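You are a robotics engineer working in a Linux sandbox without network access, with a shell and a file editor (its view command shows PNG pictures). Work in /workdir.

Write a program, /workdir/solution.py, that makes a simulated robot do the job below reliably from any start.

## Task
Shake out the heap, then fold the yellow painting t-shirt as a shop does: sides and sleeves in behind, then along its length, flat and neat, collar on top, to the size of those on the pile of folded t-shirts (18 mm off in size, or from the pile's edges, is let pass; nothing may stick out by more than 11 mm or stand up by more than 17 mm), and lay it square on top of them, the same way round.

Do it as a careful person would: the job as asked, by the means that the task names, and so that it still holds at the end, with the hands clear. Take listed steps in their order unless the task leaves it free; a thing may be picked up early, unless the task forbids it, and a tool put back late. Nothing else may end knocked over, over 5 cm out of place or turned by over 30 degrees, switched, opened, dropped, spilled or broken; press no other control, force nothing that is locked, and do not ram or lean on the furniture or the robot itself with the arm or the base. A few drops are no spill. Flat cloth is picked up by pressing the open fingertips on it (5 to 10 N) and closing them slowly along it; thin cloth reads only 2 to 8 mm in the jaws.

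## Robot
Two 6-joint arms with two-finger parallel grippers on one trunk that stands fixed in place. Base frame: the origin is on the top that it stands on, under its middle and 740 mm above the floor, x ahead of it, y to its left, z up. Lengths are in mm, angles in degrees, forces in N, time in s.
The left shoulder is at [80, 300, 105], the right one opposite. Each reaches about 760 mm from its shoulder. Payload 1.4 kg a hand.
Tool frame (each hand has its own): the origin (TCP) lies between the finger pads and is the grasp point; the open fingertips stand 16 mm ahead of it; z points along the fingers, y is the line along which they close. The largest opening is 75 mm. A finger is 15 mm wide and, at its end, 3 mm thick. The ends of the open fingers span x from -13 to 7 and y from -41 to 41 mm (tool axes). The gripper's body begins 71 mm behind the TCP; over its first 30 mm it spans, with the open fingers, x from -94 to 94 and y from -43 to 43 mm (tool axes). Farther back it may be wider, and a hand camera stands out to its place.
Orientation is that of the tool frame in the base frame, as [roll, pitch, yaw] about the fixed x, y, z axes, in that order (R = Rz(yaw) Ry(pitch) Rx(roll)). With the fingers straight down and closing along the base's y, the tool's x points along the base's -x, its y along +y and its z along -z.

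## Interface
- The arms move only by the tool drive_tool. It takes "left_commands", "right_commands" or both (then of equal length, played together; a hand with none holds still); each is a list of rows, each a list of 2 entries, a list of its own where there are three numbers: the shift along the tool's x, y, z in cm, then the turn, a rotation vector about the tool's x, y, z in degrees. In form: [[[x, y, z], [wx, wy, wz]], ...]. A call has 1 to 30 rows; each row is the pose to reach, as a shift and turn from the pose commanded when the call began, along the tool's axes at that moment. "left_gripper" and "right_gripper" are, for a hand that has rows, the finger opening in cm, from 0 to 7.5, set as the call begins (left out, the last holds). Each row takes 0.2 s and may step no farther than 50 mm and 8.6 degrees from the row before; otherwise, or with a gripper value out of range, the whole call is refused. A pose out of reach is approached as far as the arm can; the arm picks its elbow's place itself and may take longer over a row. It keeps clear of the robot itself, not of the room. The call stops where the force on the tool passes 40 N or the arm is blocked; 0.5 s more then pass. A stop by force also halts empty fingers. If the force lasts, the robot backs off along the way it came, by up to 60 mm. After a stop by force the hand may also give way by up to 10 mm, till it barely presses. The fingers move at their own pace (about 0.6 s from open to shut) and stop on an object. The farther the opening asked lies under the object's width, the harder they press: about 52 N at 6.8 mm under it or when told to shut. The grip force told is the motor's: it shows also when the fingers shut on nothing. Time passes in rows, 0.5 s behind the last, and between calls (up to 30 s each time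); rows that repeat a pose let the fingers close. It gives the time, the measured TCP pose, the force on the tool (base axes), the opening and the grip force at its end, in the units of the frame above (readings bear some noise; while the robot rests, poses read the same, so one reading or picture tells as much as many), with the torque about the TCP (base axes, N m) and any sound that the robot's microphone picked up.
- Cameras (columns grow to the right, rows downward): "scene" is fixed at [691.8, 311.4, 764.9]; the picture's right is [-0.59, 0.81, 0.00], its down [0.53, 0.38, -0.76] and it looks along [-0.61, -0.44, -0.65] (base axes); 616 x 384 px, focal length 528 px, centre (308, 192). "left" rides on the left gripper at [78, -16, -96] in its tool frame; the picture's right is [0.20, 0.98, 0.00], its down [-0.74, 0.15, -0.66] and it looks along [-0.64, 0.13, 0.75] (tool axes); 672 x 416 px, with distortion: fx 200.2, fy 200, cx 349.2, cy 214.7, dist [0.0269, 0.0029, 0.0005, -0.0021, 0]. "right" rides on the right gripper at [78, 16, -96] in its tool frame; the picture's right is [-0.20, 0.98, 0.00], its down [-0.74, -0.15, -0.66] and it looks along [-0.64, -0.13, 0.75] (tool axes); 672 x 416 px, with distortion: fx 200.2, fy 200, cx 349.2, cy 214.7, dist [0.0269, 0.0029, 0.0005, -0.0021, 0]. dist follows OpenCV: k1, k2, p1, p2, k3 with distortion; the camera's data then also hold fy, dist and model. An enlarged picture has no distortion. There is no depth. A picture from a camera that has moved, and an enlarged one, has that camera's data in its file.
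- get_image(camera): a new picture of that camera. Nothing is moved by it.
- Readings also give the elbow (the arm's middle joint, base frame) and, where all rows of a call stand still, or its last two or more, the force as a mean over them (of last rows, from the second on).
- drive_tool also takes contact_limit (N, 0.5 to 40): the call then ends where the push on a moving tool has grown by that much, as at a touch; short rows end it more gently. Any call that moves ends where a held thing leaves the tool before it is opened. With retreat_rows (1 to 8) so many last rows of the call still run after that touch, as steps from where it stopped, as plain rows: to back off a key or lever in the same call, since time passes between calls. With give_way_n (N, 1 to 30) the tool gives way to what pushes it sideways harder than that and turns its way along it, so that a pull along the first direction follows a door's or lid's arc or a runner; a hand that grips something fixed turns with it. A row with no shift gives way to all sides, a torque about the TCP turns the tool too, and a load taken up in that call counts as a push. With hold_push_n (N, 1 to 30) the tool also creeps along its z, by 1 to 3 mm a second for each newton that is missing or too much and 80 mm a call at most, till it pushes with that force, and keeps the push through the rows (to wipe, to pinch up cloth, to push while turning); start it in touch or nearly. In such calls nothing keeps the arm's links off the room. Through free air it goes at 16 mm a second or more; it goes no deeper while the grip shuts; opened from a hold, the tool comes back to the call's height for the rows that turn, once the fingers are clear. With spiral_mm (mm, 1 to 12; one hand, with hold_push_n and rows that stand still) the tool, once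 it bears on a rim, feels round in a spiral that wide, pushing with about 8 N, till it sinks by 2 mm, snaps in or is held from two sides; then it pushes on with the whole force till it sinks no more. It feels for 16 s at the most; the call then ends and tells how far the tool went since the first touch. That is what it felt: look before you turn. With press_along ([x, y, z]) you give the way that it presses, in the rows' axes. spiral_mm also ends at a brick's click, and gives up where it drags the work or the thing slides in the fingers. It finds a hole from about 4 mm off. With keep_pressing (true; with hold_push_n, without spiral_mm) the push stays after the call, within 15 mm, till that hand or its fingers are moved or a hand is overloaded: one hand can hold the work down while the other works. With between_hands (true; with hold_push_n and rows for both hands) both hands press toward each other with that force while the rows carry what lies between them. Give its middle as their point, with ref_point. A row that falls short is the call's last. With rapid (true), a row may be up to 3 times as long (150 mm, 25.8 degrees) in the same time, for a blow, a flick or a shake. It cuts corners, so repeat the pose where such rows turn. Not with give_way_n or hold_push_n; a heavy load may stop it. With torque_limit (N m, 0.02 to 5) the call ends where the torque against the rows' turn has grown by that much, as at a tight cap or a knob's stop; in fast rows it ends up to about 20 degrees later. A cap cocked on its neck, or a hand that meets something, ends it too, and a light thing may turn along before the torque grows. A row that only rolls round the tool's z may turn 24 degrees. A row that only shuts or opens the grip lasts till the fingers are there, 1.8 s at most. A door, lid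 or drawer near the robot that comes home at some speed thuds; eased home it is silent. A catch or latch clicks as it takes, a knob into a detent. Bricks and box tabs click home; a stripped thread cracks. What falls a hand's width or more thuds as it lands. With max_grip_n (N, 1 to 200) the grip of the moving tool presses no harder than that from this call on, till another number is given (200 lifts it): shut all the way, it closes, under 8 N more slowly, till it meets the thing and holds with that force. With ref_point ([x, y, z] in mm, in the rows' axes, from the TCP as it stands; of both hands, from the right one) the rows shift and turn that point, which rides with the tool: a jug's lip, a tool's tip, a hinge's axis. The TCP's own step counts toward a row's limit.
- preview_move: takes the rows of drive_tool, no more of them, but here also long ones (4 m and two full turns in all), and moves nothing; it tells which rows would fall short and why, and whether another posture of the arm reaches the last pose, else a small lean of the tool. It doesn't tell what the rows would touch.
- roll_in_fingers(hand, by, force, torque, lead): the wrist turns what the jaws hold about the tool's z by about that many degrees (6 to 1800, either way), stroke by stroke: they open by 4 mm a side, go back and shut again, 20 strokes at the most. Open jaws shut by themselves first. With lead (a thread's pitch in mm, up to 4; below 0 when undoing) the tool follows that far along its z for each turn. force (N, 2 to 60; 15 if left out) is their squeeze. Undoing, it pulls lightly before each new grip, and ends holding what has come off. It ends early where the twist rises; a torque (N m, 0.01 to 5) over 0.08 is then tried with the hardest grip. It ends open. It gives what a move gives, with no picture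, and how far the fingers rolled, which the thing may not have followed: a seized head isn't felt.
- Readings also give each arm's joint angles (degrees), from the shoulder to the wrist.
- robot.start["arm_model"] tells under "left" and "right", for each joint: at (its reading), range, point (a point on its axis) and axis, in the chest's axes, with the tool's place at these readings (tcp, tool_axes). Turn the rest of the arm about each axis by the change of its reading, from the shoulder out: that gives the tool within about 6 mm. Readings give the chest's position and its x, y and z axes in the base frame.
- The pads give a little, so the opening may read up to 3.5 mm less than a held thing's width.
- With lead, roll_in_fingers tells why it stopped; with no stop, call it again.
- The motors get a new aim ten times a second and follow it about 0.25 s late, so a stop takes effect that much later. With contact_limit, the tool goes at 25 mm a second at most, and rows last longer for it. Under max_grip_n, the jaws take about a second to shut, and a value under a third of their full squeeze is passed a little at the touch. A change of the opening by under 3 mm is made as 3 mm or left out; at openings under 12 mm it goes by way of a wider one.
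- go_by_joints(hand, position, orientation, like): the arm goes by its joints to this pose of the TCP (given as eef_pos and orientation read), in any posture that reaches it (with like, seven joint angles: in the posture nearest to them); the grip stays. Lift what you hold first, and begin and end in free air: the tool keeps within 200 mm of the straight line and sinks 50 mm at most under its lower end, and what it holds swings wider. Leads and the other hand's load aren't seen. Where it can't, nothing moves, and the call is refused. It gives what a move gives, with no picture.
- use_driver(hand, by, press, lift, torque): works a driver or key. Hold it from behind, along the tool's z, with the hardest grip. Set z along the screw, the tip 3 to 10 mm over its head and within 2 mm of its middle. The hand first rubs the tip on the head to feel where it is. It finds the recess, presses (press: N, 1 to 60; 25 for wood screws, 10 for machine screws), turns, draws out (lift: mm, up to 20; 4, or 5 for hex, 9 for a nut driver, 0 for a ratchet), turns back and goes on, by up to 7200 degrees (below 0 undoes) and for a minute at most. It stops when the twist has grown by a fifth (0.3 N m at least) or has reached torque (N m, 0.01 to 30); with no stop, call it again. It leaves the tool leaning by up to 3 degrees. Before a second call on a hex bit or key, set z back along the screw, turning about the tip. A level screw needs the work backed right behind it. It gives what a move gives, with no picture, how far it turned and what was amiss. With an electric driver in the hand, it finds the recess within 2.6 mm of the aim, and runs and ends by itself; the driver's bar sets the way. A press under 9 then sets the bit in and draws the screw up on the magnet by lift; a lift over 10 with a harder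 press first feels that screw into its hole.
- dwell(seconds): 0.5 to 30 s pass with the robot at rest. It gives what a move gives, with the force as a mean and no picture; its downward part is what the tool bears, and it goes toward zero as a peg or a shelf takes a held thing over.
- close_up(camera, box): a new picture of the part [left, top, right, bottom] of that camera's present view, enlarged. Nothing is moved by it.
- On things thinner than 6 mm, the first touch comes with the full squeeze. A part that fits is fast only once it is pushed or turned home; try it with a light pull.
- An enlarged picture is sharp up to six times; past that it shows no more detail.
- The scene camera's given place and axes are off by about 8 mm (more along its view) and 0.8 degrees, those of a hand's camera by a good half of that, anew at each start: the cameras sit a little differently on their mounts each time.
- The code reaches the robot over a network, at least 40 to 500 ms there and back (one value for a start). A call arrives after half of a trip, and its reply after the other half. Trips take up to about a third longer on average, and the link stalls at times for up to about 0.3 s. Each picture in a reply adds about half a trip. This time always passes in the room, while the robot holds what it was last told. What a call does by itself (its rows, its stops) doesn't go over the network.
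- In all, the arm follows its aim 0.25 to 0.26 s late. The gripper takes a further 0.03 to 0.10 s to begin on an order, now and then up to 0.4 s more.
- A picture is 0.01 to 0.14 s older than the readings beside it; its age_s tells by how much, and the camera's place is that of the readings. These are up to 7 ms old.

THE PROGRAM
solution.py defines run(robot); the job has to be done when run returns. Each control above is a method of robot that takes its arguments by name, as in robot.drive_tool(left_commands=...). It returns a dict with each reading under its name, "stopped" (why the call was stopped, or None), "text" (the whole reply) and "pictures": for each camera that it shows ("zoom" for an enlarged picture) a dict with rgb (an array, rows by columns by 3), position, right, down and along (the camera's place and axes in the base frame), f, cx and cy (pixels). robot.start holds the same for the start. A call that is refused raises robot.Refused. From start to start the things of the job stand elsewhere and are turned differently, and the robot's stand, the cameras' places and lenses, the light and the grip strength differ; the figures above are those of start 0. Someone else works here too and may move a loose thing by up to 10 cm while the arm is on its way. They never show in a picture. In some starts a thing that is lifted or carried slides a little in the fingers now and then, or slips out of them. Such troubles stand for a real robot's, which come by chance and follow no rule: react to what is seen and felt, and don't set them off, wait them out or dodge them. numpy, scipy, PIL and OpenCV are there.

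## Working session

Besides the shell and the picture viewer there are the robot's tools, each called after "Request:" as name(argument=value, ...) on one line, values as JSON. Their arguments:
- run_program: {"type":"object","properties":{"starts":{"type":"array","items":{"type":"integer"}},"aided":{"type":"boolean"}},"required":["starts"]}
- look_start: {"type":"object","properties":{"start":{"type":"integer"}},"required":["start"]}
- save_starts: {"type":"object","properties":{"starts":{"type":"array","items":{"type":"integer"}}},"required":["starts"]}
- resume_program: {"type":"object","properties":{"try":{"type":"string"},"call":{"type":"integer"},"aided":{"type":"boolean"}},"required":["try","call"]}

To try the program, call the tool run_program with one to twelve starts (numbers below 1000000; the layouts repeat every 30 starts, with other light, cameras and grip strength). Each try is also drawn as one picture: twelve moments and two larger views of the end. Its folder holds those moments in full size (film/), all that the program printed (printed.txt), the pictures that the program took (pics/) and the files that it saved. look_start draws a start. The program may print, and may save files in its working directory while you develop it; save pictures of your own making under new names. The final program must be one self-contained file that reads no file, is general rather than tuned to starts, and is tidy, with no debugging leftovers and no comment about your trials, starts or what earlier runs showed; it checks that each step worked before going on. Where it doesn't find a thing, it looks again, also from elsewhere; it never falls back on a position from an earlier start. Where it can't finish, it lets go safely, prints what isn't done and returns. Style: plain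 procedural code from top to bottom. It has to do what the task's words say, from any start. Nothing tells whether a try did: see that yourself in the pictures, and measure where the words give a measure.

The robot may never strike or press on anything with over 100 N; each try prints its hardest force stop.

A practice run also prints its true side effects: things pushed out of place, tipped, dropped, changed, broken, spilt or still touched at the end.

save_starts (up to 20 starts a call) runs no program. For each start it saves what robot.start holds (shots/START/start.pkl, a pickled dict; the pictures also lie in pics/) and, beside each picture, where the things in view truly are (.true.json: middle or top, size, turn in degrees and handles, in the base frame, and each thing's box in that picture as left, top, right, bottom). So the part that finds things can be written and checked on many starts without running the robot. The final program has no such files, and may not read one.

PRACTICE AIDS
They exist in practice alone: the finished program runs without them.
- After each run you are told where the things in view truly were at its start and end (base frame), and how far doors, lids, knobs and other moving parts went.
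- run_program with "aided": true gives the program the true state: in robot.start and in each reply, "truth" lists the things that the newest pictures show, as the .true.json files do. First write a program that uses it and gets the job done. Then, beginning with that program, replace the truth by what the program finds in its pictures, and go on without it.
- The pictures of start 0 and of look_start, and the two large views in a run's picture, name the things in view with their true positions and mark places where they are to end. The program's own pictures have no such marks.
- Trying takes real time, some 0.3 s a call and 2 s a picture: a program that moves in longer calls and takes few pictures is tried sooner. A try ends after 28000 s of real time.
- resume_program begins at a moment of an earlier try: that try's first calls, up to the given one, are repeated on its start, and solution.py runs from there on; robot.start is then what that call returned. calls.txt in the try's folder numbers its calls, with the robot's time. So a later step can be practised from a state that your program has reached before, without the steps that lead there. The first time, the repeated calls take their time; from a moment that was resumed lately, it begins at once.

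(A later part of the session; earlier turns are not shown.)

```bash
cd /workdir; cat tools/lib3*.py tools/lib4*.py
```

```text
# ---------------------------------------------------------------- handling the cloth

def camera_clear(h, p, yaw):
    """The turn nearest to yaw at which the hand's camera stays off the arm's own shoulder."""
    az, r = base_az(h, p), base_distance(h, p)
    least = np.degrees(np.arccos(np.clip((r * r + 78 ** 2 - 106 ** 2) / (2 * 78 * r), -1, 1)))
    return az + np.copysign(np.clip(abs(yaw - az), least, 104), yaw - az)


def hand_yaw(h, p, jaw, later=0):
    """Of the two turns of the hand that close the jaws along jaw, the one that leaves the wrist most room."""
    az = base_az(h, p) - later / 2
    return az + (jaw - 90 - az + 90) % 180 - 90


def upright(h, p, yaw):
    return ori(camera_clear(h, p, yaw))


def leaning(yaw, lean):
    """The hand turned by yaw, its fingers pointing down and, by as many degrees as lean is long, along lean."""
    return Rot.from_rotvec([lean[1], -lean[0], 0], degrees=True).as_matrix() @ ori(yaw)


def easy_lean(h, p, yaw, lean):
    """As much of the lean as the arm can give at p without strain."""
    for share in (1, 0.8, 0.6, 0.4, 0.2):
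        R = leaning(yaw, share * lean)
        q, margin = ik(h, p - TIP * R[:, 2], within_reach(h, p - TIP * R[:, 2], R))
        if margin > 4 and q[1] > -55 and abs(q[0]) < 95 and q[2] < 160:
            return R
    return ori(yaw)


def holds(h):
    return 0.9 < S["last"][h + "_opening"] < 30


def support(p):
    """The height of what lies under that place: the pile or the table."""
    return PILE_TOP * np.all(np.abs(in_frame(p, S["pile"])) < S["pile"][2] + 15)


def press_on(targets, z, width):
    """Comes down from above and presses the open fingertips on the cloth; targets are hand -> (place, orientation)."""
    def at(height):
        return {h: (np.r_[p, support(p) + z + height], R) for h, (p, R) in targets.items()}
    if not swing_to(at(75), grip=width, hold=1, tag="over"):
        return False
    for h in targets:
        S["cmd"][h] = (S["cmd"][h][0] + [0.7, 0.7, 0] * (pose(h)[0] - S["cmd"][h][0]), S["cmd"][h][1])
    step_through(at(32), at(12), at(5), at(-1), tag="press")
    return True


def pinch(targets, z=0, width=36):
    """Pinches the cloth and tells which hands hold it."""
    if not press_on(targets, z, width):
        return []
    still(targets, 1, grip=0, max_grip_n=45, tag="shut")
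    return [h for h in targets if holds(h)]


def true_turn(h):
    return tool_error(h, joints(h)) @ S["cmd"][h][1]


def lift_off(hands):
    move({h: (fingertips(h) + [0, 0, 70], true_turn(h)) for h in hands}, step=45, tag="off")


def let_go(hands, width=36):
    still(hands, 1, grip=width, tag="open")
    lift_off(hands)


def stand_aside(h):
    q = np.array([-25., 0, 65, 70, 90, 0])
    if np.abs(joints(h) - q).max() > 5:
        swing_to({h: q}, grip=75, tag="aside")


def other(h):
    return HANDS[h == "left"]


def slide(h, p, shift, z=2, jaw=0):
    """Presses one hand on the cloth and slides it along."""
    R = upright(h, p + shift, hand_yaw(h, p + shift, jaw))
    if press_on({h: (p, R)}, z + 1, 24):
        z += support(p)
        move({h: (np.r_[p + shift, z], R)}, step=20, hold=1, tag="slide")
        step_through({h: (np.r_[p + shift, z + 15], R)}, {h: (np.r_[p + shift, z + 78], R)}, tag="off")


def shake(hands, stroke):
    def curve(h, p0, R0):
        def at(s):
            p = p0 + np.array(stroke) * np.sin(2 * np.pi * s) ** 2
            return p, within_reach(h, p, R0, 3)
        return at
    follow({h: curve(h, *S["cmd"][h]) for h in hands}, step=np.linalg.norm(stroke) / 1.95, swing=22, rapid=True, tag="shake")


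def lag():
    """How far the taut cloth keeps the hands from going apart as told."""
    return sum(s * (S["cmd"][h][0] - pose(h)[0])[1] for h, s in zip(HANDS, (1, -1)))


def swivel_of(grips):
    return (90 - heading(grips["left"][0] - grips["right"][0]) + 180) % 360 - 180


def spread_out(grips, hem_chance, by="corners"):
    """Lifts the shirt by two places, draws it taut, shakes it and drags it out on the table; tells how it was laid.

    Held by the hem it is laid "in", toward the robot, else "out", away from it. Held by its top it is laid
    gently, so that the hem doesn't roll under."""
    swivel = swivel_of(grips)
    yaws = {h: hand_yaw(h, p, jaw, swivel) for h, (p, jaw) in grips.items()}
    got = pinch({h: (p, upright(h, p, yaws[h])) for h, (p, jaw) in grips.items()})
    half, y, lay = np.linalg.norm(grips["left"][0] - grips["right"][0]) / 2 - 10, -25, "out"
    yaws = {h: np.clip(yaws[h] + swivel, *limits) for h, limits in zip(HANDS, ((-90, 45), (-45, 90)))}

    def nearest(z):
        return max(115, 60 + np.sqrt(max((140 + z / 6) ** 2 - (300 - abs(y) - half) ** 2, 0)))

    def pair(x, z):
        places = {h: np.array([max(x, nearest(z)), y + s * half, z]) for h, s in zip(HANDS, (1, -1))}
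        return {h: (p, upright(h, p, yaws[h])) for h, p in places.items()}

    def both():
        return all(holds(h) for h in HANDS)
    if got:
        move({h: (np.r_[grips[h][0], 60], true_turn(h)) for h in HANDS}, step=45, tag="lift")
    if not both() and hem_chance > 0.3 and S["misses"] < 2:
        S["misses"] += 1
        if got:
            move({h: (np.r_[grips[h][0], 12], true_turn(h)) for h in HANDS}, step=45, tag="back")
        let_go(HANDS)
        return "missed"
    S["misses"] = 0
    if both():
        move(pair(340, 200), pair(380, 380), step=48, swing=8.2, tag="up")
    while both() and lag() < 12 and half < 250:
        half = min(half + (20 if hem_chance > 0.3 and half < 180 else 28), 265)
        move(pair(380, 380), hold=1, tag="stretch")
    if both():
        half -= max(lag() - 8, 0) / 2
        lay = "in" if half < 200 and hem_chance > (0.15 if 145 < half < 182 else 0.5) else "out"
        if lay == "in":
            y = np.clip(S["pile_edge"] - 270, -70, -15)
        else:
            y = max(min(0, min(S["pile_edge"] - 45, 105 if by == "side" else 999) - half), half - 360)
        log("half", round(half), lay, round(y))  #dev
        move(pair(380, 505 if lay == "in" or half < 140 else 440), step=48, swing=8.2, tag="high")
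        shake(HANDS, (-110, 0, -20))
    if lay == "in":
        x = nearest(8)
        path = [(570, 490), (570, 330), (440, 150), (x + 130, 85), (x + 35, 50)]
        ending = [(x + 52, 10), (x + 52, 8), (x + 25, 8), (x, 8)]
    else:
        drop = np.interp(half, [120, 160], [500, 375])
        x = max(nearest(drop), 220)
        gently = [(x, max(drop, 430))] + [(x + s * (500 - x), t * drop) for s, t in ((0, 1), (0.45, 0.72), (0.8, 0.36))]
        path = (gently if by == "top" else [(220, 420), (220, 330), (350, 150)]) + [(485, 22)]
        ending = [(502, 8)]
    if both():
        move(*[pair(*station) for station in path], step=48, swing=8.2, tag="lay")
    if both():
        half -= max(lag() - 6, 0) / 2
        step_through(*[pair(*station) for station in ending], tag="down")
    got = [h for h in HANDS if holds(h)]
    if len(got) == 1:
        hang_out(got[0])
        return "one"
    S["held"] = {h: fingertips(h)[:2] for h in got}
    let_go(HANDS)
    return lay if got else "dropped"


def hang_out(h):
    """Lifts the shirt by one place, shakes it and drags it out across the table."""
    side = 1 if h == "left" else -1
    stand_aside(other(h))

    def at(y, z, yaw):
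        return {h: (np.array([320, y, z]), ori(-side * yaw))}
    move(at(-60, 300, 50), at(-60 - 130 * side, 510, 50), step=48, swing=8.2, tag="up")
    shake([h], (0, 110 * side, -20))
    end = min(-60 + 220 * side, S["pile_edge"] - 70)
    move(at(-60 - 150 * side, 400, 50), at(-60 + 10 * side, 150, 40), at(end, 10, 20), step=48, swing=8.2, tag="lay")
    S["held"] = {h: np.array([320, end])}
    let_go([h])


def grip_at(mask, p, inset, across=True):
    """Where and how to pinch the shirt at the part of its outline nearest to p: (place, direction of the jaws)."""
    points, edge = mask_points(mask), outline(mask)
    p = edge[np.argmin(np.linalg.norm(edge - p, axis=1))]
    near = points[np.linalg.norm(points - p, axis=1) < 50]
    d = unit(near.mean(0) - p)
    narrow = len(near) * CELL ** 2 < 1500
    return p + (inset + 5 * narrow) * d, heading(d) + 90 * (narrow or not across)


def can_pinch(h, p, yaw):
    """The joint angles for a pinch at p, or None where the hand can't pinch there."""
    tcp, R = aim(h, np.r_[p, 0], upright(h, p, yaw))
    q, margin = ik(h, tcp, R)
    return q if margin >= 3 and R[2, 2] < -0.82 and 100 < p[0] < 535 and base_distance(h, p) > 128 else None


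def room_for(grips):
    """Tells whether both hands reach their grips and keep clear of each other on the way."""
    swivel = swivel_of(grips)
    q = {h: can_pinch(h, p, hand_yaw(h, p, jaw, swivel)) for h, (p, jaw) in grips.items()}
    if abs(swivel) > 115 or any(v is None for v in q.values()):
        return False
    return all(clearance({h: OVERVIEW[h] + s * (q[h] - OVERVIEW[h]) for h in HANDS}) > 62 for s in (1, 0.9, 0.75, 0.5))


def two_grips(mask, left, right, shift=0):
    """Grips near two places of the outline that the hands can take together once the shirt has been shifted."""
    for inset in (20 + 7 * S["misses"], 37):
        for across in ((True, True), (True, False), (False, True), (False, False)):
            grips = {}
            for h, corner, a in zip(HANDS, (left, right), across):
                p, jaw = grip_at(mask, corner, inset, a)
                grips[h] = (p + shift, jaw if base_distance(h, p + shift) < 510 else base_az(h, p + shift) + 90)
            if room_for(grips):
                return grips
    return None


def seen_from_edge(mask, left, right):
    """The frame of the line between two corners, its second axis pointing into the shirt, and the outline in that frame."""
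    middle, across = (left + right) / 2, unit(left - right)
    inward = way(heading(across) + 90)
    inward *= np.sign((mask_points(mask).mean(0) - middle) @ inward)
    return (middle, across, inward), in_frame(even(outline(mask), 2), (middle, np.array([across, inward])))


def like_hem(mask, a, b):
    """Tells whether the outline between two corners is straight, square at its ends and as wide as the hem."""
    u, v = seen_from_edge(mask, a, b)[1]
    edge = np.array([v[np.abs(u - at) < 4].min(initial=999) for at in np.linspace(-140, 140, 9)])
    sides = np.array([[side_at(u, v, s, at, 4) for s in (1, -1)] for at in (30, 50, 70)])
    return max(np.ptp(edge), abs(edge.mean()), np.ptp(sides, axis=0).max()) < 16.5 and np.all(np.abs(sides.sum(1) - 335) < 31)


def hem_grips(mask, left, right):
    """Shallow grips across a straight edge between two corners, so that no flap is left to roll under."""
    (middle, across, inward), (u, v) = seen_from_edge(mask, left, right)
    sides = [(s * u > 110) & (s * u < 215) & (v > 15) & (v < 45) for s in (1, -1)]
    if not all(side.any() for side in sides):
        return None
    at = np.linspace(np.median(u[sides[0]]) - 20, np.median(u[sides[1]]) + 20, 9)
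    edge = np.array([v[np.abs(u - a) < 4].min(initial=999) for a in at])
    if np.ptp(edge) > 28 or abs(edge.mean()) > 30 or not 255 < np.ptp(at) < 335:
        return None
    bite = 9 + 7 * S["misses"]
    grips = {h: (middle + at[k] * across + (edge[k] + bite) * inward, heading(inward)) for h, k in zip(HANDS, (0, -1))}
    return grips if room_for(grips) and all(base_distance(h, p) < 540 for h, (p, jaw) in grips.items()) else None


# ---------------------------------------------------------------- reading the shirt's outline

def even(edge, step=4.0):
    """The outline in even steps, anticlockwise as seen from above."""
    if np.sum(edge[:, 0] * np.roll(edge[:, 1], -1) - edge[:, 1] * np.roll(edge[:, 0], -1)) < 0:
        edge = edge[::-1]
    edge = gaussian_filter1d(edge, 1.5, axis=0, mode="wrap")
    loop = np.vstack([edge, edge[:1]])
    s = np.r_[0, np.cumsum(np.linalg.norm(np.diff(loop, axis=0), axis=1))]
    at = np.arange(0, s[-1] - step / 2, step)
    return np.c_[np.interp(at, s, loop[:, 0]), np.interp(at, s, loop[:, 1])]


def corner_indices(edge, span=9, least=32):
    before, after = edge - np.roll(edge, span, 0), np.roll(edge, -span, 0) - edge
    bend = (heading(after.T) - heading(before.T) + 180) % 360 - 180
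    return np.flatnonzero((bend > least) & (bend >= maximum_filter1d(bend, 13, mode="wrap")))


def mask_points(mask):
    return from_cell(np.argwhere(mask)[:, ::-1])


def area(mask):
    return mask.sum() * CELL ** 2


def in_frame(points, frame):
    """Places as (across, along) from a frame's origin; a frame begins with its origin and its two axes."""
    return np.moveaxis((points[..., :2] - frame[0]) @ frame[1].T, -1, 0)


def axes_along(angle):
    return np.array([way(angle + 90), way(angle)])


def paint_area(rgb, mask):
    """How much of the blue and green paint on the shirt's front is in view, in square millimetres."""
    inner = cv2.erode(mask.astype(np.uint8), disc(8)) > 0
    r, g, b = np.moveaxis(rgb + 3.0, -1, 0)
    return np.sum(inner & (g / r > np.median((g / r)[mask]) + 0.16)) * CELL ** 2


def shirt_frame(mask, a, b):
    """The middle of the hem, the axes across and along the body, and the body's half width."""
    edge, origin = even(outline(mask)), (a + b) / 2
    axes = np.array([way(heading(a - b)), way(heading(b - a) + 90)])
    for _ in range(3):
        u, v = axes @ (edge - origin).T
        sides = [(s * u > 60) & (v > 45) & (v < 230) for s in (1, -1)]
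        if min(side.sum() for side in sides) < 15:
            return None
        lines = np.array([np.polyfit(v[side], u[side], 1) for side in sides])
        slope, offset = lines.mean(0)
        origin = origin + offset * axes[0] + np.median(v[(np.abs(u - offset) < 80) & (v < 120)]) * axes[1]
        axes = axes_along(heading(axes[1] + slope * axes[0]))
    return origin, axes, np.polyval(lines[0] - lines[1], 140) / 2


def fit_box(mask):
    """The middle of a roughly square-cornered outline, its axes across and along, and its half sizes."""
    edge = even(outline(mask), 2)
    centre, _, angle = cv2.minAreaRect(edge.astype(np.float32))
    centre, angle = np.array(centre), (angle + 45) % 90 - 45
    for _ in range(3):
        axes = axes_along(angle)
        u, v = in_frame(edge, (centre, axes))
        between_ends = np.abs(v) < 0.35 * np.ptp(v)
        (slope, left), (other_slope, right) = (np.polyfit(v[k], u[k], 1) for k in (between_ends & (u > 0), between_ends & (u < 0)))
        near, far = np.percentile(v[np.abs(u) < 0.35 * np.ptp(u)], [10, 85])
        centre = centre + np.array([left + right, near + far]) / 2 @ axes
        angle += np.degrees(slope + other_slope) / 2
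    return centre, axes_along(angle), np.array([left - right, far - near]) / 2 + CELL / 2


def side_at(u, v, side, at, reach=6):
    """How far out the outline lies on one side (1 left, -1 right) about that place along the shirt."""
    return (side * u[np.abs(v - at) < reach]).max(initial=0)
```

```bash
cd /workdir; cat tools/lib5*.py tools/lib6*.py
```

```text
# Half of the flat shirt, across and along from the middle of its hem, and its hem corners, cuffs and shoulders.
HALF = np.array([(0, 0), (172, 0), (172, 285), (222, 272), (268, 362), (176, 462), (58, 486), (0, 470)], np.float32)
MARKS = np.array([(172, 0), (-172, 0), (255, 335), (-255, 335), (176, 455), (-176, 455)], float)
# How near a hold by two of these marks (or by any other place, last) comes to a flat shirt.
WORTH = np.array([[0.0, 1.0, 0.5, 0.3, 0.5, 0.3, 0.15],
                  [1.0, 0.0, 0.3, 0.5, 0.3, 0.5, 0.15],
                  [0.5, 0.3, 0.0, 0.7, 0.0, 0.6, 0.2],
                  [0.3, 0.5, 0.7, 0.0, 0.6, 0.0, 0.2],
                  [0.5, 0.3, 0.0, 0.6, 0.0, 0.5, 0.15],
                  [0.3, 0.5, 0.6, 0.0, 0.5, 0.0, 0.15],
                  [0.15, 0.15, 0.2, 0.2, 0.15, 0.15, 0.05]])


def pattern(step, least, most):
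    """Places on the flat shirt that lie between least and most from its edge."""
    shape = np.vstack([HALF, HALF[-2:0:-1] * np.float32([-1, 1])])
    grid = np.stack(np.meshgrid(np.arange(-270.0, 271, step), np.arange(0.0, 490, step)), -1).reshape(-1, 2)
    return grid[[least <= cv2.pointPolygonTest(shape, tuple(p), True) < most for p in grid]]


def hung(points, a, b, span, depth):
    """Where places of the flat shirt come to lie, along and below the line of two grips, when it hangs by a and b."""
    e, length = unit(b - a), np.linalg.norm(b - a)
    along, below = (points - a) @ e, (points - a) @ [-e[1], e[0]]
    beyond = along - np.clip(along, 0, length)
    return np.c_[(along - beyond) * span / length + 0.4 * beyond, depth * np.sqrt(below ** 2 + 0.7 * beyond ** 2)]


def creases(rgb, mask):
    inner = cv2.erode(mask.astype(np.uint8), disc(4))
    return np.minimum(cv2.morphologyEx(np.log(rgb[..., 0] + np.float32(10)), cv2.MORPH_BLACKHAT, disc(3)), 0.3) * inner, inner.astype(np.float32)


def guess_marks(rgb, mask, corners, held):
    """Fits the hanging pattern to a shirt that was laid down from two grips: the likely places of its marks, with weights."""
    start, span = held["left"], np.linalg.norm(held["right"] - held["left"])
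    e = unit(held["right"] - start)
    axes = np.array([e, np.sign((mask_points(mask).mean(0) - start) @ [e[1], -e[0]]) * np.array([e[1], -e[0]])])
    grid = np.float32(to_cell(start + np.stack(np.meshgrid(np.arange(-120, 720, 10), np.arange(-10, 550, 10)), -1) @ axes))
    seen = cv2.remap(mask.astype(np.uint8), grid, None, cv2.INTER_NEAREST)
    seen[0] = 0
    dark, inner = (cv2.GaussianBlur(im, (0, 0), 5) for im in creases(rgb, mask))
    rough = cv2.remap(dark / (inner + 0.05), grid, None, cv2.INTER_LINEAR)
    rough = (rough - rough[seen > 0].mean()) / rough[seen > 0].std() * seen

    def draw(points):
        im = np.zeros(seen.shape, np.uint8)
        im[tuple(np.clip(np.int32(np.round((points + [120, 10]) / 10)), 0, [83, 55]).T[::-1])] = 1
        return cv2.morphologyEx(im, cv2.MORPH_CLOSE, np.ones((3, 3), np.uint8)) > 0

    def distance(im):
        return np.minimum(cv2.distanceTransform(np.uint8(im == 0), cv2.DIST_L2, 3), 6)
    cloth, spots, outside = pattern(10, 2, 999), pattern(27, 4, 40), distance(seen)
    sleeve = np.abs(cloth[:, 0]) > 176
    costs, places = [], []
    for a in spots[spots[:, 0] >= 0]:
        for b in spots[np.abs(np.linalg.norm(spots - a, axis=1) - span) < 62]:
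            for depth in (0.7, 0.8, 0.9):
                points, marks = hung(cloth, a, b, span, depth), start + hung(MARKS, a, b, span, depth) @ axes
                body, upper = draw(points[~sleeve]), draw(points[sleeve | (cloth[:, 1] > 330)])
                costs.append(2.5 * outside[body & ~upper].sum() + (outside - 1.2 * rough)[upper].sum() + 1.35 * distance(body | upper)[seen > 0].sum()
                             + 1.9 * np.minimum(np.linalg.norm(marks[:2, None] - corners, axis=2).min(1), 70).sum()
                             + 0.4 * abs(np.linalg.norm(b - a) - span) + 870 * depth)
                places.append(marks)
    if not costs:
        return np.zeros((0, 6, 2)), np.zeros(0)
    best = np.argsort(costs)[:150]
    weights = np.exp((min(costs) - np.array(costs)[best]) / 100)
    return np.array(places)[best], weights / weights.sum()


def promising_pairs(rgb, mask, held):
    """Pairs of the outline's corners, the best to lift by first: (corner, corner, chance that they are the hem's)."""
    edge = even(outline(mask))
    corners = edge[corner_indices(edge, 9, 35)]
    hull = cv2.approxPolyDP(cv2.convexHull(edge.astype(np.float32)), 12, True)[:, 0]
    corners = np.array(list(corners) + [p for p in hull if not any(np.linalg.norm(p - c) < 40 for c in corners)], float)
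    gaps = np.linalg.norm(corners[:, None] - corners, axis=2)
    worth, hem = 0.2 * gaps / 500, 0 * gaps
    if len(held) == 2:
        places, weights = guess_marks(rgb, mask, corners, held)
        away = np.linalg.norm(places[:, None] - corners[:, None], axis=3)
        near = np.exp(-(away / 75) ** 2 - (away - away.min(1, keepdims=True)) / 25)
        share = np.concatenate([near, np.full(near.shape[:2] + (1,), 0.12)], 2)
        share /= share.sum(2, keepdims=True)
        worth = 0.3 * worth + np.einsum("k,kia,ab,kjb->ij", weights, share, WORTH, share, optimize=True)
        hem = np.einsum("k,ki,kj->ij", weights, share[..., 0], share[..., 1])
        again = np.linalg.norm(corners[:, None] - list(held.values()), axis=2).min(1) < 70
        worth[np.ix_(again, again)] *= 0.3
    bulk = np.sum(np.linalg.norm(mask_points(mask) - corners[:, None], axis=2) < 50, 1) * CELL ** 2
    sharp = np.clip(1.5 - bulk / 3500, 0.4, 1)
    worth = worth * np.outer(sharp, sharp)
    for i, j in zip(*np.nonzero(np.triu(np.abs(gaps - 330) < 50))):
        if like_hem(mask, corners[i], corners[j]):
            worth[i, j] += 0.6
            hem[i, j] += 0.55
    order = sorted(zip(*np.nonzero(np.triu(gaps > 230))), key=lambda ij: -worth[ij])
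    return [(corners[i], corners[j], hem[i, j] + hem[j, i]) for i, j in order]


# ---------------------------------------------------------------- shaking out

def shake_by_one(mask):
    """Shakes the shirt out by a place that stands far out from its middle and was not held last."""
    edge = outline(mask)
    score = np.linalg.norm(edge - mask_points(mask).mean(0), axis=1)
    for held in S["held"].values():
        score -= 1000 * (np.linalg.norm(edge - held, axis=1) < 80)
    for k in np.argsort(-score)[::5]:
        p, jaw = grip_at(mask, edge[k], 24 + 12 * (S["misses"] % 4))
        for h in (HANDS if p[1] > -40 else HANDS[::-1]):
            yaw = hand_yaw(h, p, jaw)
            if can_pinch(h, p, yaw) is not None:
                stand_aside(other(h))
                if pinch({h: (p, upright(h, p, yaw))}, width=46):
                    S["misses"] = 0
                    hang_out(h)
                else:
                    S["misses"] += 1
                    let_go([h])
                return


def corner_toward(mask, p, direction, reach):
    """Of the outline near p, the place that stands out farthest in that direction."""
    edge = even(outline(mask))
    return edge[np.argmax(edge @ unit(direction) - 10 * np.maximum(np.linalg.norm(edge - p, axis=1) - reach, 0))]


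def grips_on(mask, a, b, hem_chance, either=True):
    """Grips at two corners, the first for the left hand unless either hand may take it."""
    orders = [(a, b)] if not either else [(a, b), (b, a)] if a[1] > b[1] else [(b, a), (a, b)]
    for left, right in orders:
        grips = (hem_chance > 0.3 and hem_grips(mask, left, right)) or two_grips(mask, left, right)
        if grips:
            return grips
    return None


def shift_for(mask, a, b, either):
    """The shortest slide after which the hands can take two corners together: (hand, where to press, shift)."""
    inner, y = mask_points(cv2.erode(mask.astype(np.uint8), disc(12))), mask_points(mask)[:, 1]
    shifts = sorted((np.array([dx, dy]) for dx in (0, -35, -70) for dy in (0, -45, 45, -90, 90, -135, 135, -180, 180)), key=np.linalg.norm)
    for shift in shifts[1:] if len(inner) else []:
        if (shift[1] > 0 and y.max() + shift[1] > S["pile_edge"] - 15) or (shift[1] < 0 and y.min() + shift[1] < -420):
            continue
        if two_grips(mask, a, b, shift) or (either and two_grips(mask, b, a, shift)):
            shift = shift + 20 * unit(shift)
            for p in inner[np.argsort(np.linalg.norm(inner - (a + b) / 2 - 150 * unit(shift), axis=1))[:3000:150]]:
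                h = "left" if p[1] + shift[1] / 2 > 0 else "right"
                if all(can_pinch(h, q, hand_yaw(h, p + shift, 0)) is not None for q in (p, p + shift)):
                    return h, p, shift
    return None


def take_pair(mask, a, b, hem_chance, either=True):
    """Grips at two corners, if need be after sliding the shirt to where the hands have room; gives its outline as well."""
    for attempt in range(3):
        grips = grips_on(mask, a, b, hem_chance, either)
        plan = not grips and attempt < 2 and shift_for(mask, a, b, either)
        if not plan:
            return mask, grips
        h, p, shift = plan
        log("shift", p.round(), shift.round())  #dev
        stand_aside(other(h))
        slide(h, p, shift)
        S["held"] = {hand: place + shift for hand, place in S["held"].items()}
        middle = (a + b) / 2
        outward = unit(middle - mask_points(mask).mean(0))
        mask = look()[1]
        a, b = (corner_toward(mask, c + shift, outward + unit(c - middle), 60) for c in (a, b))


def flaw_of(rgb, mask, frame):
    """How far the shirt is from lying flat with both sleeves out; under 1 it is fit to be folded."""
    u, v = in_frame(cells(), frame)
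    halves = [np.ptp(u[mask & (np.abs(v - at) < 5)]) / 2 for at in (60, 120, 180, 220)]
    sleeves = [(s * u[mask & (v > 230)]).max() - frame[2] for s in (1, -1)]
    short = min(458, 572 - frame[0][0]) - v[mask].max()
    dark, inner = creases(rgb, mask)
    rough = 100 * np.mean(dark[(inner > 0) & (np.abs(u) < 140) & (v > 40) & (v < 400)] > 0.07)
    flaws = [(174 - min(halves)) / 12, (max(halves[:3]) - 176) / 10, 22 / max(min(sleeves), 1), short / 13, rough / 1.1, abs(heading(frame[1][1])) / 10]
    log("flaws", np.int32(halves), np.int32(sleeves), "x0", round(frame[0][0]), round(v[mask].max()), round(rough, 1), round(heading(frame[1][1])), np.round(flaws, 1))  #dev
    return max(flaws)


def cuffs(mask, frame):
    edge = even(outline(mask))
    u, v = in_frame(edge, frame)
    return [edge[np.argmax(side * u + 0.35 * v - 1000 * ((v < 250) | (edge[:, 0] > 535)))] for side in (1, -1)]


def flatten(laid):
    """Shakes the shirt out until it lies flat on its front, its hem toward the robot; gives its outline and frame."""
    tries = 0
    while S["last"]["clock"] < TIME_LIMIT:
        S["name"] = laid  #dev
        for poses in (OVERVIEW, CLOSE, LEFTWARD):
            rgb, mask = look(poses)
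            if area(mask) > 5000:
                break
        else:
            return None
        grips, hem_chance, by = None, 0, "corners"
        frame = shirt_frame(mask, S["held"]["left"], S["held"]["right"]) if laid == "in" else None
        if frame and frame[2] > 145 and in_frame(mask_points(mask), frame)[1].max() > 340:
            tries = 0
            log("paint", paint_area(rgb, mask))  #dev
            if paint_area(rgb, mask) > 120:
                # Hung by one side and then by the hem, it comes to lie on its other face.
                corner, by = corner_toward(mask, S["held"]["left"], frame[1][0] - frame[1][1], 60), "side"
                for at in (340, 370, 300, 260):
                    grips = grips or two_grips(mask, corner, frame[0] + [frame[2] + 10, at] @ frame[1])
            elif flaw_of(rgb, mask, frame) < 1 + 0.15 * S["polished"]:
                return mask, frame
            else:
                S["polished"] += 1
                (mask, grips), by = take_pair(mask, *cuffs(mask, frame), 0), "top"
        elif laid == "side":
            far, hem_chance = S["held"]["left"], 1
            mask, grips = take_pair(mask, corner_toward(mask, far - [290, 0], [-1, 0.8], 110), corner_toward(mask, far, [1, 1], 60), 1, False)
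        elif laid == "top":
            points, hem_chance = mask_points(mask), 0.6
            mask, grips = take_pair(mask, *[corner_toward(mask, points.mean(0), [-1, 0.7 * s], 400) for s in (1, -1)], hem_chance)
        elif area(mask) > 30000:
            for n, (a, b, hem_chance) in enumerate(promising_pairs(rgb, mask, S["held"])[:12]):
                if n == 0 and tries > (9 if hem_chance > 0.3 else 6):
                    break
                if n == 0 and len(S["held"]) == 2:
                    mask, grips = take_pair(mask, a, b, hem_chance)
                else:
                    grips = grips_on(mask, a, b, hem_chance)
                if grips:
                    break
        tries += 1
        if not grips:
            shake_by_one(mask)
            laid, tries = "one", 0
            continue
        log("grips", round(hem_chance, 2), {h: (np.int32(g[0]).tolist(), round(g[1])) for h, g in grips.items()})  #dev
        result = spread_out(grips, hem_chance, by)
        if result != "missed":
            laid = by if result == "out" else result
    return None
```

```bash
cd /workdir; cat tools/lib7*.py tools/dev.py
```

```text
# ---------------------------------------------------------------- folding

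HEM_X = 62
FULLER = 3.5  # the lower layers of a folded shirt reach this much past the outline of its top


def turn_over(h, p, jaw, shift):
    """Pinches the cloth's edge at p and turns it over in an arc that ends shift farther on."""
    yaw = hand_yaw(h, p + shift / 2, jaw)
    start = upright(h, p, yaw)
    if not pinch({h: (p, start)}, width=34):
        let_go([h])
        return False
    onward, radius = unit(shift), np.linalg.norm(shift) / 2
    end = easy_lean(h, np.r_[p + shift, 16], yaw, -25 * onward)
    arc = [{h: (np.r_[p + shift * (1 - np.cos(a)) / 2, 16 * a / np.pi + 0.75 * radius * np.sin(a)], between((p, start), (p, end), a / np.pi)[1])}
           for a in np.linspace(0, np.pi, 9)[1:]]
    arrived = move(*arc, step=25, swing=7, tag="arc")
    if not arrived:
        let_go([h])
        return True
    still([h], 1, grip=24, tag="open")
    move({h: (np.r_[p + shift + 28 * onward, 22], end)}, {h: (np.r_[p + shift + 40 * onward, 90], end)}, step=35, tag="off")
    return True


def flip_in(h, frame, out, at, fold, rise=0):
    """Turns the edge that lies at (out, at) inward over a fold that far from the shirt's middle."""
    origin, (across, along) = frame[:2]
    outward = across if h == "left" else -across
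    stand_aside(other(h))
    for bite in (6, 13, 20):
        log("flip", h, "out", round(out), "at", round(at), "fold", round(fold), "bite", bite)  #dev
        if turn_over(h, origin + (out - bite) * outward + at * along, heading(across), 2 * (fold - out + bite) * outward + rise * along):
            return True
    return False


def centre_line(mask, frame):
    """The frame from the hem along the middle of the waist, the cuffs and the collar, and the length up to the collar's points."""
    edge = even(outline(mask), 2)
    u, v = in_frame(edge, frame)
    hem, middle = np.median(v[(np.abs(u) < 60) & (v < 200)]), 0
    for _ in range(2):
        collar = [np.argmax(v - 1000 * (np.abs(u - middle - s * 58) > 42)) for s in (1, -1)]
        middle = u[collar].mean()
    at = [hem + 80, hem + 220, hem + 350, v[collar].mean()]
    sides = np.array([[side_at(u, v, s, place, reach) for s in (1, -1)] for place, reach in zip(at, (6, 6, 80))])
    middles = np.r_[sides @ [0.5, -0.5] * (sides.sum(1) < [228, 290, 999]), middle]
    slope, offset = np.polyfit(at, middles, 1)
    return frame[0] + [offset + slope * hem, hem] @ frame[1], axes_along(heading(frame[1][1] + slope * frame[1][0])), at[-1] - hem


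def fold_body(mask, frame, fold):
    """Turns in the body's sides and draws the shirt clear of the table's edge; gives the new outline and frame, and whether it went well."""
    u, v = in_frame(even(outline(mask), 2), frame)
    for h, s in zip(HANDS, (1, -1)):
        flip_in(h, frame, side_at(u, v, s, 62), 62, fold)
    origin, axes = frame[:2]
    h = "right" if origin[1] > -20 else "left"
    stand_aside(other(h))
    slide(h, origin + 70 * axes[1], (HEM_X - origin[0]) * axes[1])
    for attempt in range(2):
        S["name"] = "body"  #dev
        mask = look(z=8)[1]
        frame = centre_line(mask, frame)
        u, v = in_frame(even(outline(mask), 2), frame)
        out = {h: (side_at(u, v, s, 65, 65), s) for h, s in zip(HANDS, (1, -1))}
        sprung = [h for h in HANDS if out[h][0] > fold + 20]
        log("body", np.int32(frame[0]), round(heading(frame[1][1])), "len", round(frame[2]), [[round(side_at(u, v, s, at)) for at in range(10, 260, 40)] for s in (1, -1)], sprung)  #dev
        if frame[2] < 458 - 3 * S["polished"] or (sprung and attempt):
            return mask, frame, False
        if not sprung:
            return mask, frame, True
        for h in sprung:
            at = np.clip(v[np.argmax(out[h][1] * u - 1000 * (v > 110))], 55, 90)
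            flip_in(h, frame, side_at(u, v, out[h][1], at), at, fold - 6)


def fold_sleeves(mask, frame, half_width):
    """Turns in both sleeves, the second so as to make up the width; gives the new outline."""
    fold = half_width
    for h, s in zip(HANDS, (1, -1)):
        for attempt in range(2):
            edge = even(outline(mask), 2)
            u, v = in_frame(edge, frame)
            k = np.argmax(np.where((v > 250) & (v < 430) & (edge[:, 0] < 532), s * u + 0.2 * (v - 330), -999))
            if s * u[k] < 150:
                break
            flip_in(h, frame, s * u[k], v[k], fold + 5, 15)
            S["name"] = "sleeve" if h == "left" else "sides"  #dev
            mask = look(OVERVIEW if h == "left" else CLOSE, 13)[1]
        u, v = in_frame(even(outline(mask), 2), frame)
        reached = [side_at(u, v, s, at) for at in range(240, 421, 30)]
        log("sleeve", h, round(fold), np.int32(reached))  #dev
        fold = np.clip(2 * half_width - np.mean(reached), half_width - 7, half_width + 7)
    return mask


def standing_out(mask, box):
    """How far the outline stands out over the box's sides and over its ends."""
    return np.abs(in_frame(outline(mask), box)).max(1) - box[2]


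def upper_box(mask, frame):
    """The box round that half of the narrowed shirt which comes to lie on top."""
    return fit_box(mask & (in_frame(cells(), frame)[1] > 205))


def shoulder_grips(mask, box):
    centre, axes, half = box
    u, v = in_frame(even(outline(mask), 2), box)
    at = min(half[1] - 45, 525 - centre[0])
    grips = {h: (centre + [s * (side_at(u, v, s, at) - 8), at] @ axes, heading(axes[0])) for h, s in zip(HANDS, (1, -1))}
    return grips if room_for(grips) else None


def fold_length(mask, box, wanted):
    """Takes the narrowed shirt by its shoulders, draws it up and away, and lays the collar end back over the hem."""
    centre, (across, along), half = box
    u, v = in_frame(even(outline(mask), 2), box)
    hem = np.median(v[(np.abs(u) < 60) & (v < -150)])
    length, apart, angle = half[1] - hem, np.clip(half[0] - 17, 78, 92), heading(along)

    def hands(x, z, lean, run=(1, 0)):
        """Both hands on the shoulders, leaning apart so that they have room; run is the way that the cloth runs into them."""
        middle = centre + (x - centre[0]) / along[0] * along
        return {h: (np.r_[middle + s * apart * across + s * skew * run[0] * along, z + s * skew * run[1]],
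                    leaning(angle - 90 * s, lean * along - 26 * s * across)) for h, s in zip(HANDS, (1, -1))}
    for bite in (10, 18, 26):
        left, right = (max(side_at(v, u, 1, s * (half[0] - 12), 5), side_at(v, u, 1, s * (apart - 10), 5) - 16) - bite for s in (1, -1))
        held, skew = (left + right) / 2, (left - right) / 2
        x = (centre + held * along)[0]
        if len(pinch({h: (p[:2], R) for h, (p, R) in hands(x, 0, 0).items()}, 2, 40)) == 2:
            break
        let_go(HANDS)
    else:
        return False
    top, reach, held = 222, 585, held - hem
    end = reach + top - 121 + 2 * (length - held - wanted)
    log("length", round(length), "held", round(held), "skew", round(skew), "end", round(end))  #dev
    ok = move(hands(x + 3, 40, 8), hands(reach - 15, 130, 20, (0.5, 0.8)), hands(reach, top, 28, (0, 1)), step=28, hold=1, tag="raise")
    ok = ok and move(hands(end + top - 15, top, 28, (0, 1)), hands(end + 0.65 * top, 0.8 * top, 28, (-0.4, 0.9)),
                     hands(end + 0.3 * top, 0.45 * top, 28, (-0.9, 0.4)), hands(end + 15, 55, 28, (-1, 0)), hands(end, 28, 28, (-1, 0)), step=28, tag="over")
    if not ok:
        let_go(HANDS)
        return False
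    still(HANDS, 1, grip=24, tag="open")
    move(hands(end - 28, 30, 25), hands(end - 32, 100, 15), step=35, tag="off")
    return True


# ---------------------------------------------------------------- the pile

def photo_from(place, points, weights):
    """A picture from the left hand with its camera at that place, turned so as to see the points as well as it can."""
    pic = S["mount"]
    angles = np.stack(np.meshgrid(np.arange(-20, 61, 10), np.arange(114, 155, 8), np.arange(-130, -59, 10)), -1).reshape(-1, 3)
    R = Rot.from_euler("ZYZ", angles, degrees=True).as_matrix()
    q, margin = ik("left", place - R @ pic["position"], R)
    u, v = project(pic, (points - place) @ R + pic["position"])
    hidden = cv2.dilate(np.pad(pic["blocked"][1:-1, 1:-1], 1, constant_values=True).astype(np.uint8), disc(12))
    seen = hidden[np.clip(v, 0, 415).astype(int), np.clip(u, 0, 671).astype(int)] == 0
    score = (seen - np.hypot(u - pic["cx"], v - pic["cy"]) / 1500) @ weights / weights.sum() - 10 * (margin < 5) - 10 * (q[:, 0] > 30)
    swing_to({"left": q[np.argmax(score)]}, grip=75, hold=2, tag="pile")
    return photo("left")


def pile_photos(box):
    """Two pictures from right above opposite corners of the pile, so that each of its sides is seen edge-on."""
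    centre, axes, half = box
    steps = np.stack(np.meshgrid(*[np.linspace(-1, 1, 7)] * 2), -1).reshape(-1, 2)
    points = np.c_[centre + (steps * (half + 20)) @ axes, np.full(len(steps), PILE_TOP)]
    return [photo_from(np.r_[centre + s * (half - 5) @ axes, 400], points, 0.25 + ((s * steps).max(1) > 0.6)) for s in (-1, 1)]


def footprint(pics, is_it, z):
    """The outline of a thing of one colour whose underside lies at that height."""
    yes, no = np.zeros(SHAPE, bool), np.zeros(SHAPE, bool)
    for pic in pics:
        rgb, free = plan_view(pic, z)
        own = fill(cv2.morphologyEx(np.uint8(is_it(rgb.astype(float)) & free), cv2.MORPH_CLOSE, disc(2)))
        yes, no = yes | own, no | (free & ~own)
    return fill(yes & ~no)


def corner_reach(mask, box):
    """How far the outline reaches, across and along, near each of the box's corners."""
    u, v = in_frame(even(outline(mask), 2), box)
    return np.array([(side_at(u, v, su, sv * (box[2][1] - 48), 14), side_at(v, u, sv, su * (box[2][0] - 45), 14)) for su, sv in CORNERS])


CORNERS = np.array([(1, 1), (-1, 1), (1, -1), (-1, -1)])


def find_pile():
    """Measures the top shirt of the pile, first where it was seen last, else all over the table's left half."""
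    stand_aside("right")
    boxes = [S["pile"]] if "pile" in S else []
    boxes += [(np.array([340., y]), axes_along(0), np.array([110., 120])) for y in (400, 560, 250)]
    for attempt in range(6):
        if not boxes:
            break
        box = boxes.pop(0)
        pics = pile_photos(box)
        mask = footprint(pics, is_red, PILE_TOP - 12)
        if area(mask) < 8000:
            continue
        found = fit_box(mask)
        dev_pile(pics, found)  #dev
        if np.linalg.norm(found[0] - box[0]) < 30 and area(mask) > 35000:
            S.update(pile=found, pile_seen_from=box, pile_reach=corner_reach(mask, found))
            S["pile_edge"] = found[0][1] - found[2] @ np.abs(found[1][:, 1])
            return True
        boxes.insert(0, (found[0], found[1], box[2]))
    return False


def drag_on(box):
    """Takes the folded shirt by the middle of its left edge and draws it up onto the pile, steering it like a trailer."""
    centre, (across, _), half = box
    out, side, trail = half[0] - 17, S["pile"][1][0], 184
    start, end = centre + out * across, S["pile"][0] + (out + 4) * side

    def grip(p, direction, z):
        return {"left": (np.r_[p, z], leaning(heading(direction) - 90, -15 * direction))}
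    if not pinch({"left": (start, grip(start, across, 0)["left"][1])}, 5, 50):
        let_go(["left"])
        return False
    a, b = start - trail * across, end - trail * side
    k = np.linalg.norm(b - a) / 3
    knots = np.array([a, a + k * across, b - k * side, b])
    stations = [grip(start + 5 * across, across, 45 + support(start))]
    for s in np.linspace(0, 1, 15)[1:]:
        direction = unit(np.array([(1 - s) ** 2, 2 * s * (1 - s), s * s]) @ np.diff(knots, axis=0))
        p = np.array([(1 - s) ** 3, 3 * s * (1 - s) ** 2, 3 * s * s * (1 - s), s ** 3]) @ knots + trail * direction
        stations.append(grip(p, direction, np.interp(np.linalg.norm(end - p), [0, 15, 60, 170, 250, 380], [55, 70, 95, 130, 130, 70])))
    if not move(*stations, step=24, hold=1, tag="drag"):
        let_go(["left"])
        return False
    still(["left"], 1, grip=44, tag="open")
    move(grip(end + 6 * side, side, 90), grip(end + 10 * side, side, 150), step=30, tag="off")
    return True


def look_on_pile():
    """The outline of the shirt on the pile, and by how much it reaches past the pile near each corner."""
    pics = pile_photos(S["pile_seen_from"])
    mask = footprint(pics, is_yellow, PILE_TOP + 6)
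    errors = corner_reach(mask, S["pile"]) - S["pile_reach"] if area(mask) > 5000 else np.full((4, 2), -999)
    dev_on_pile(pics, mask, errors)  #dev
    return mask, errors


def pat(places):
    """Presses the folded shirt down at these places, given across and along from the pile's middle."""
    centre, axes, _ = S["pile"]
    for n, place in enumerate(places):
        p = centre + place @ axes
        R = upright("left", p, hand_yaw("left", p, heading(axes[0])))
        if n == 0:
            swing_to({"left": (np.r_[p, PILE_TOP + 80], R)}, grip=36, tag="over")
        step_through(*[{"left": (np.r_[p, PILE_TOP + z], R)} for z in (62, 62, 30, 14, 6, 3, 3, 20, 62)], tag="pat")
        tr()  #dev


def settle_on_pile():
    """Strokes out the corners that fall short, pats the fold flat and gives how far off the shirt then lies (under 1 is fine)."""
    centre, axes, half = S["pile"]
    S["name"] = "dragged"  #dev
    mask, errors = look_on_pile()
    if np.abs(errors).max() > 60:
        return 9
    for corner, reach, error in zip(CORNERS, S["pile_reach"], errors):
        if corner[1] < 0 and error.min() < -12:
            shift = (corner * np.clip(-error, 0, 35)) @ axes
            log("nudge", corner, shift.round())  #dev
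            slide("left", centre + (corner * (reach + error - 32)) @ axes, shift, 8, heading(shift) + 90)
    left, right = S["pile_reach"][:2] + errors[:2] - [42, 20]
    pat([left, (left + right * [-1, 1]) / 2, right * [-1, 1], np.array([half[0] - 40, 0])])
    S["name"] = "patted"  #dev
    mask, errors = look_on_pile()
    box = fit_box(mask)
    return max(np.abs(errors).max() / 17, 2 * np.abs(box[2] - half - FULLER).max() / 16, standing_out(mask, box).max() / 11)


# ---------------------------------------------------------------- the job

def lay_anew(grips):
    """Shakes the folds out again by grips on the shirt's top, and tells how it then lies."""
    laid = spread_out(grips, 0, "top") if grips else "heap"
    return "top" if laid == "out" else laid


def fold_once(laid, leeway):
    """One go at shaking out and folding; gives the folded shirt's box, or else None and how the shirt now lies."""
    half = S["pile"][2] + FULLER
    flat = flatten(laid)
    if not flat:
        return None, "lost"
    mask, frame, ok = fold_body(*flat, half[0] - 7)
    if not ok:
        S["polished"] += 1
        return None, lay_anew(take_pair(mask, *cuffs(mask, frame), 0)[1])
    mask = fold_sleeves(mask, frame, half[0] - 4)
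    box = upper_box(mask, frame)
    log("STRIP", np.int32(box[0]), round(heading(box[1][1])), np.int32(2 * box[2]), standing_out(mask, box).round())  #dev
    if abs(2 * box[2][0] + 8 - 2 * half[0]) > 14 * leeway or standing_out(mask, box)[0] > 11 * leeway:
        return None, lay_anew(shoulder_grips(mask, box))
    if not fold_length(mask, box, 2 * half[1] - 6):
        return None, "heap"
    S["name"] = "length"  #dev
    rgb, mask = look(CLOSE, 15)
    box = fit_box(mask)
    log("PACKET", np.int32(box[0]), round(heading(box[1][1])), np.int32(2 * box[2]), standing_out(mask, box).round(), paint_area(rgb, mask))  #dev
    if 2 * np.abs(box[2] - half).max() > 16 * leeway or standing_out(mask, box).max() > 12 * leeway:
        return None, "heap"
    return box, "folded"


def run(robot):
    begin(robot)
    set_up_cameras()
    if not find_pile():
        print("Not done: the pile of folded t-shirts was not found.")
        return
    laid = "heap"
    while laid != "lost":
        try:
            box, laid = fold_once(laid, 2.5)
            if box and find_pile():
                drag_on(box)
                log("RESULT", settle_on_pile(), S["last"]["clock"])
                if S["last"]["clock"] > 260:
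                    break
                laid, S["held"], S["polished"] = "heap", {}, 0
                shake_by_one(look(LEFTWARD, 45)[1])
        except (robot.Refused, ValueError, TypeError, IndexError):
            import traceback  #dev
            log(traceback.format_exc())  #dev
            settle(HANDS)
            let_go(HANDS)
            laid = "heap"
    log("END", S["last"]["clock"], time.strftime("%X"))  #dev


import time, pickle, os


def log(*a):
    with open("log.txt", "a") as f:
        print(*a, file=f)


def start_no():
    return int(os.getcwd().split("start")[-1].split("_")[0])


def dev_begin(robot):
    S.update(t0=time.time(), name="x")
    if "arm_model" not in robot.start:
        robot.start["arm_model"] = pickle.load(open("/workdir/shots/%d/start.pkl" % (start_no() % 30), "rb"))["arm_model"]


def show(tag=""):
    r = S["last"]
    s = "%s t=%.1f/%.0f" % (tag, r["clock"], time.time() - S["t0"])
    for h in HANDS:
        p, R = pose(h)
        if np.abs(p - S.get("p" + h, 0)).max() > .8 or abs(r[h + "_opening"] - S.get("o" + h, 0)) > .8:
            s += " | %s %s e%s/%.0f tilt%.0f F%s o%.1f g%.0f" % (h[0], p.round().astype(int), (S["cmd"][h][0] - p).round().astype(int), np.degrees(np.linalg.norm(rotvec(S["cmd"][h][1].T @ R))), np.degrees(np.arccos(-R[2, 2])), np.round(r[h + "_ft_force"]).astype(int), r[h + "_opening"], r[h + "_finger_force"])
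        S["p" + h], S["o" + h] = p, r[h + "_opening"]
    s += " c%.0f" % clearance({h: joints(h) for h in HANDS})
    log(s, "STOP " + str(r["stopped"]) if r["stopped"] else "")
    extra = [l for l in r["text"].splitlines() if not l.startswith(("stops so far", "left_", "right_", "left joints", "right joints", "clock", "chest", "truth"))]
    if extra:
        log("     NOTE", " ".join(extra)[:300])


def truth(name="yellow"):
    t = [x for x in S["last"].get("truth") or [] if name in x["name"]]
    return t[0] if t else None


def tr():
    t = truth()
    if t is not None:
        log("   T", np.int32(t["own_corners"]).tolist(), np.int32(t["neck"]).tolist(), t["lies_open"], t["top_z"])


def keep(name, thing):
    S["n"] = S.get("n", 0) + 1
    pickle.dump(thing, open("%02d_%s.pkl" % (S["n"], name), "wb"))


def zoom_at(pic, box, z=15):
    h = pic["cam"]
    x, y = np.meshgrid(box[:2], box[2:])
    u, v = project(pic, np.c_[x.ravel(), y.ravel(), [z] * 4])
    rect = [int(max(u.min(), 0)), int(max(v.min(), 0)), int(min(u.max(), 672)), int(min(v.max(), 416))]
    return correct(h, prepare(h, S["robot"].close_up(camera=h, box=rect)["pictures"]["zoom"]), False)


def dev_look(pics, z):
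    name = S["name"]
    rgb, mask = merge(pics, z)
    keep(name, (pics, S["last"].get("truth"), dict(S["held"])))
    if name in ("sides", "length") and hasattr(S["robot"], "__dict__") and not S.get("dry"):
        box = (50, 580, -190, 110) if name == "sides" else (180, 520, -200, 120)
        pickle.dump(([zoom_at(p, box) for p in pics], box, z, pics), open("%02d_st_%s.pkl" % (S["n"], name), "wb"))
    cv2.imwrite("%02d_%s.png" % (S["n"], name), rgb[20:350, 150:550, ::-1])
    log("VIEW", S["n"], name, "area %.2f" % (area(mask) / 175000), "t", S["last"]["clock"])
    tr()


def dev_pile(pics, box):
    t = truth("red")
    keep("pile", (pics, S["last"].get("truth"), box))
    log("PILE", box[0].round(), round(heading(box[1][1]), 1), 2 * box[2].round(1), "true", t and (t["centre"], t["yaw"] - 90))


def dev_on_pile(pics, mask, errors):
    keep(S["name"], (pics, S["last"].get("truth"), S["pile"], S["pile_reach"]))
    c = S["pile"][0]
    rgb, free = plan_view(pics[0], 58)
    box = (c + (CORNERS[[0, 1, 3, 2]] * S["pile"][2]) @ S["pile"][1])
    cv2.polylines(rgb, [np.int32(np.round(to_cell(box)))], True, (0, 0, 255), 1)
    if area(mask) > 5000:
        cv2.polylines(rgb, [np.int32(to_cell(outline(mask)))], True, (255, 255, 255), 1)
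        b = fit_box(mask)
        log("ONPILE", S["name"], np.int32(errors).tolist(), "size", np.int32(2 * b[2]), "off", np.int32(in_frame(b[0], S["pile"])), round(heading(b[1][1]) - heading(S["pile"][1][1]), 1), "out", standing_out(mask, b).round())
    cv2.imwrite("%02d_%s.png" % (S["n"], S["name"]), cv2.getRectSubPix(rgb[..., ::-1].copy(), (220, 181), tuple(map(float, to_cell(c)))))
    tr()
    t, r = truth(), truth("red")
    if t and r:
        log("   TC", np.int32(in_frame(np.array(t["corners"]), (np.array(r["centre"][:2]), axes_along(r["yaw"] - 90))).T).tolist(), "red", r["centre"], r["yaw"] - 90, "top", t["top_z"])
```

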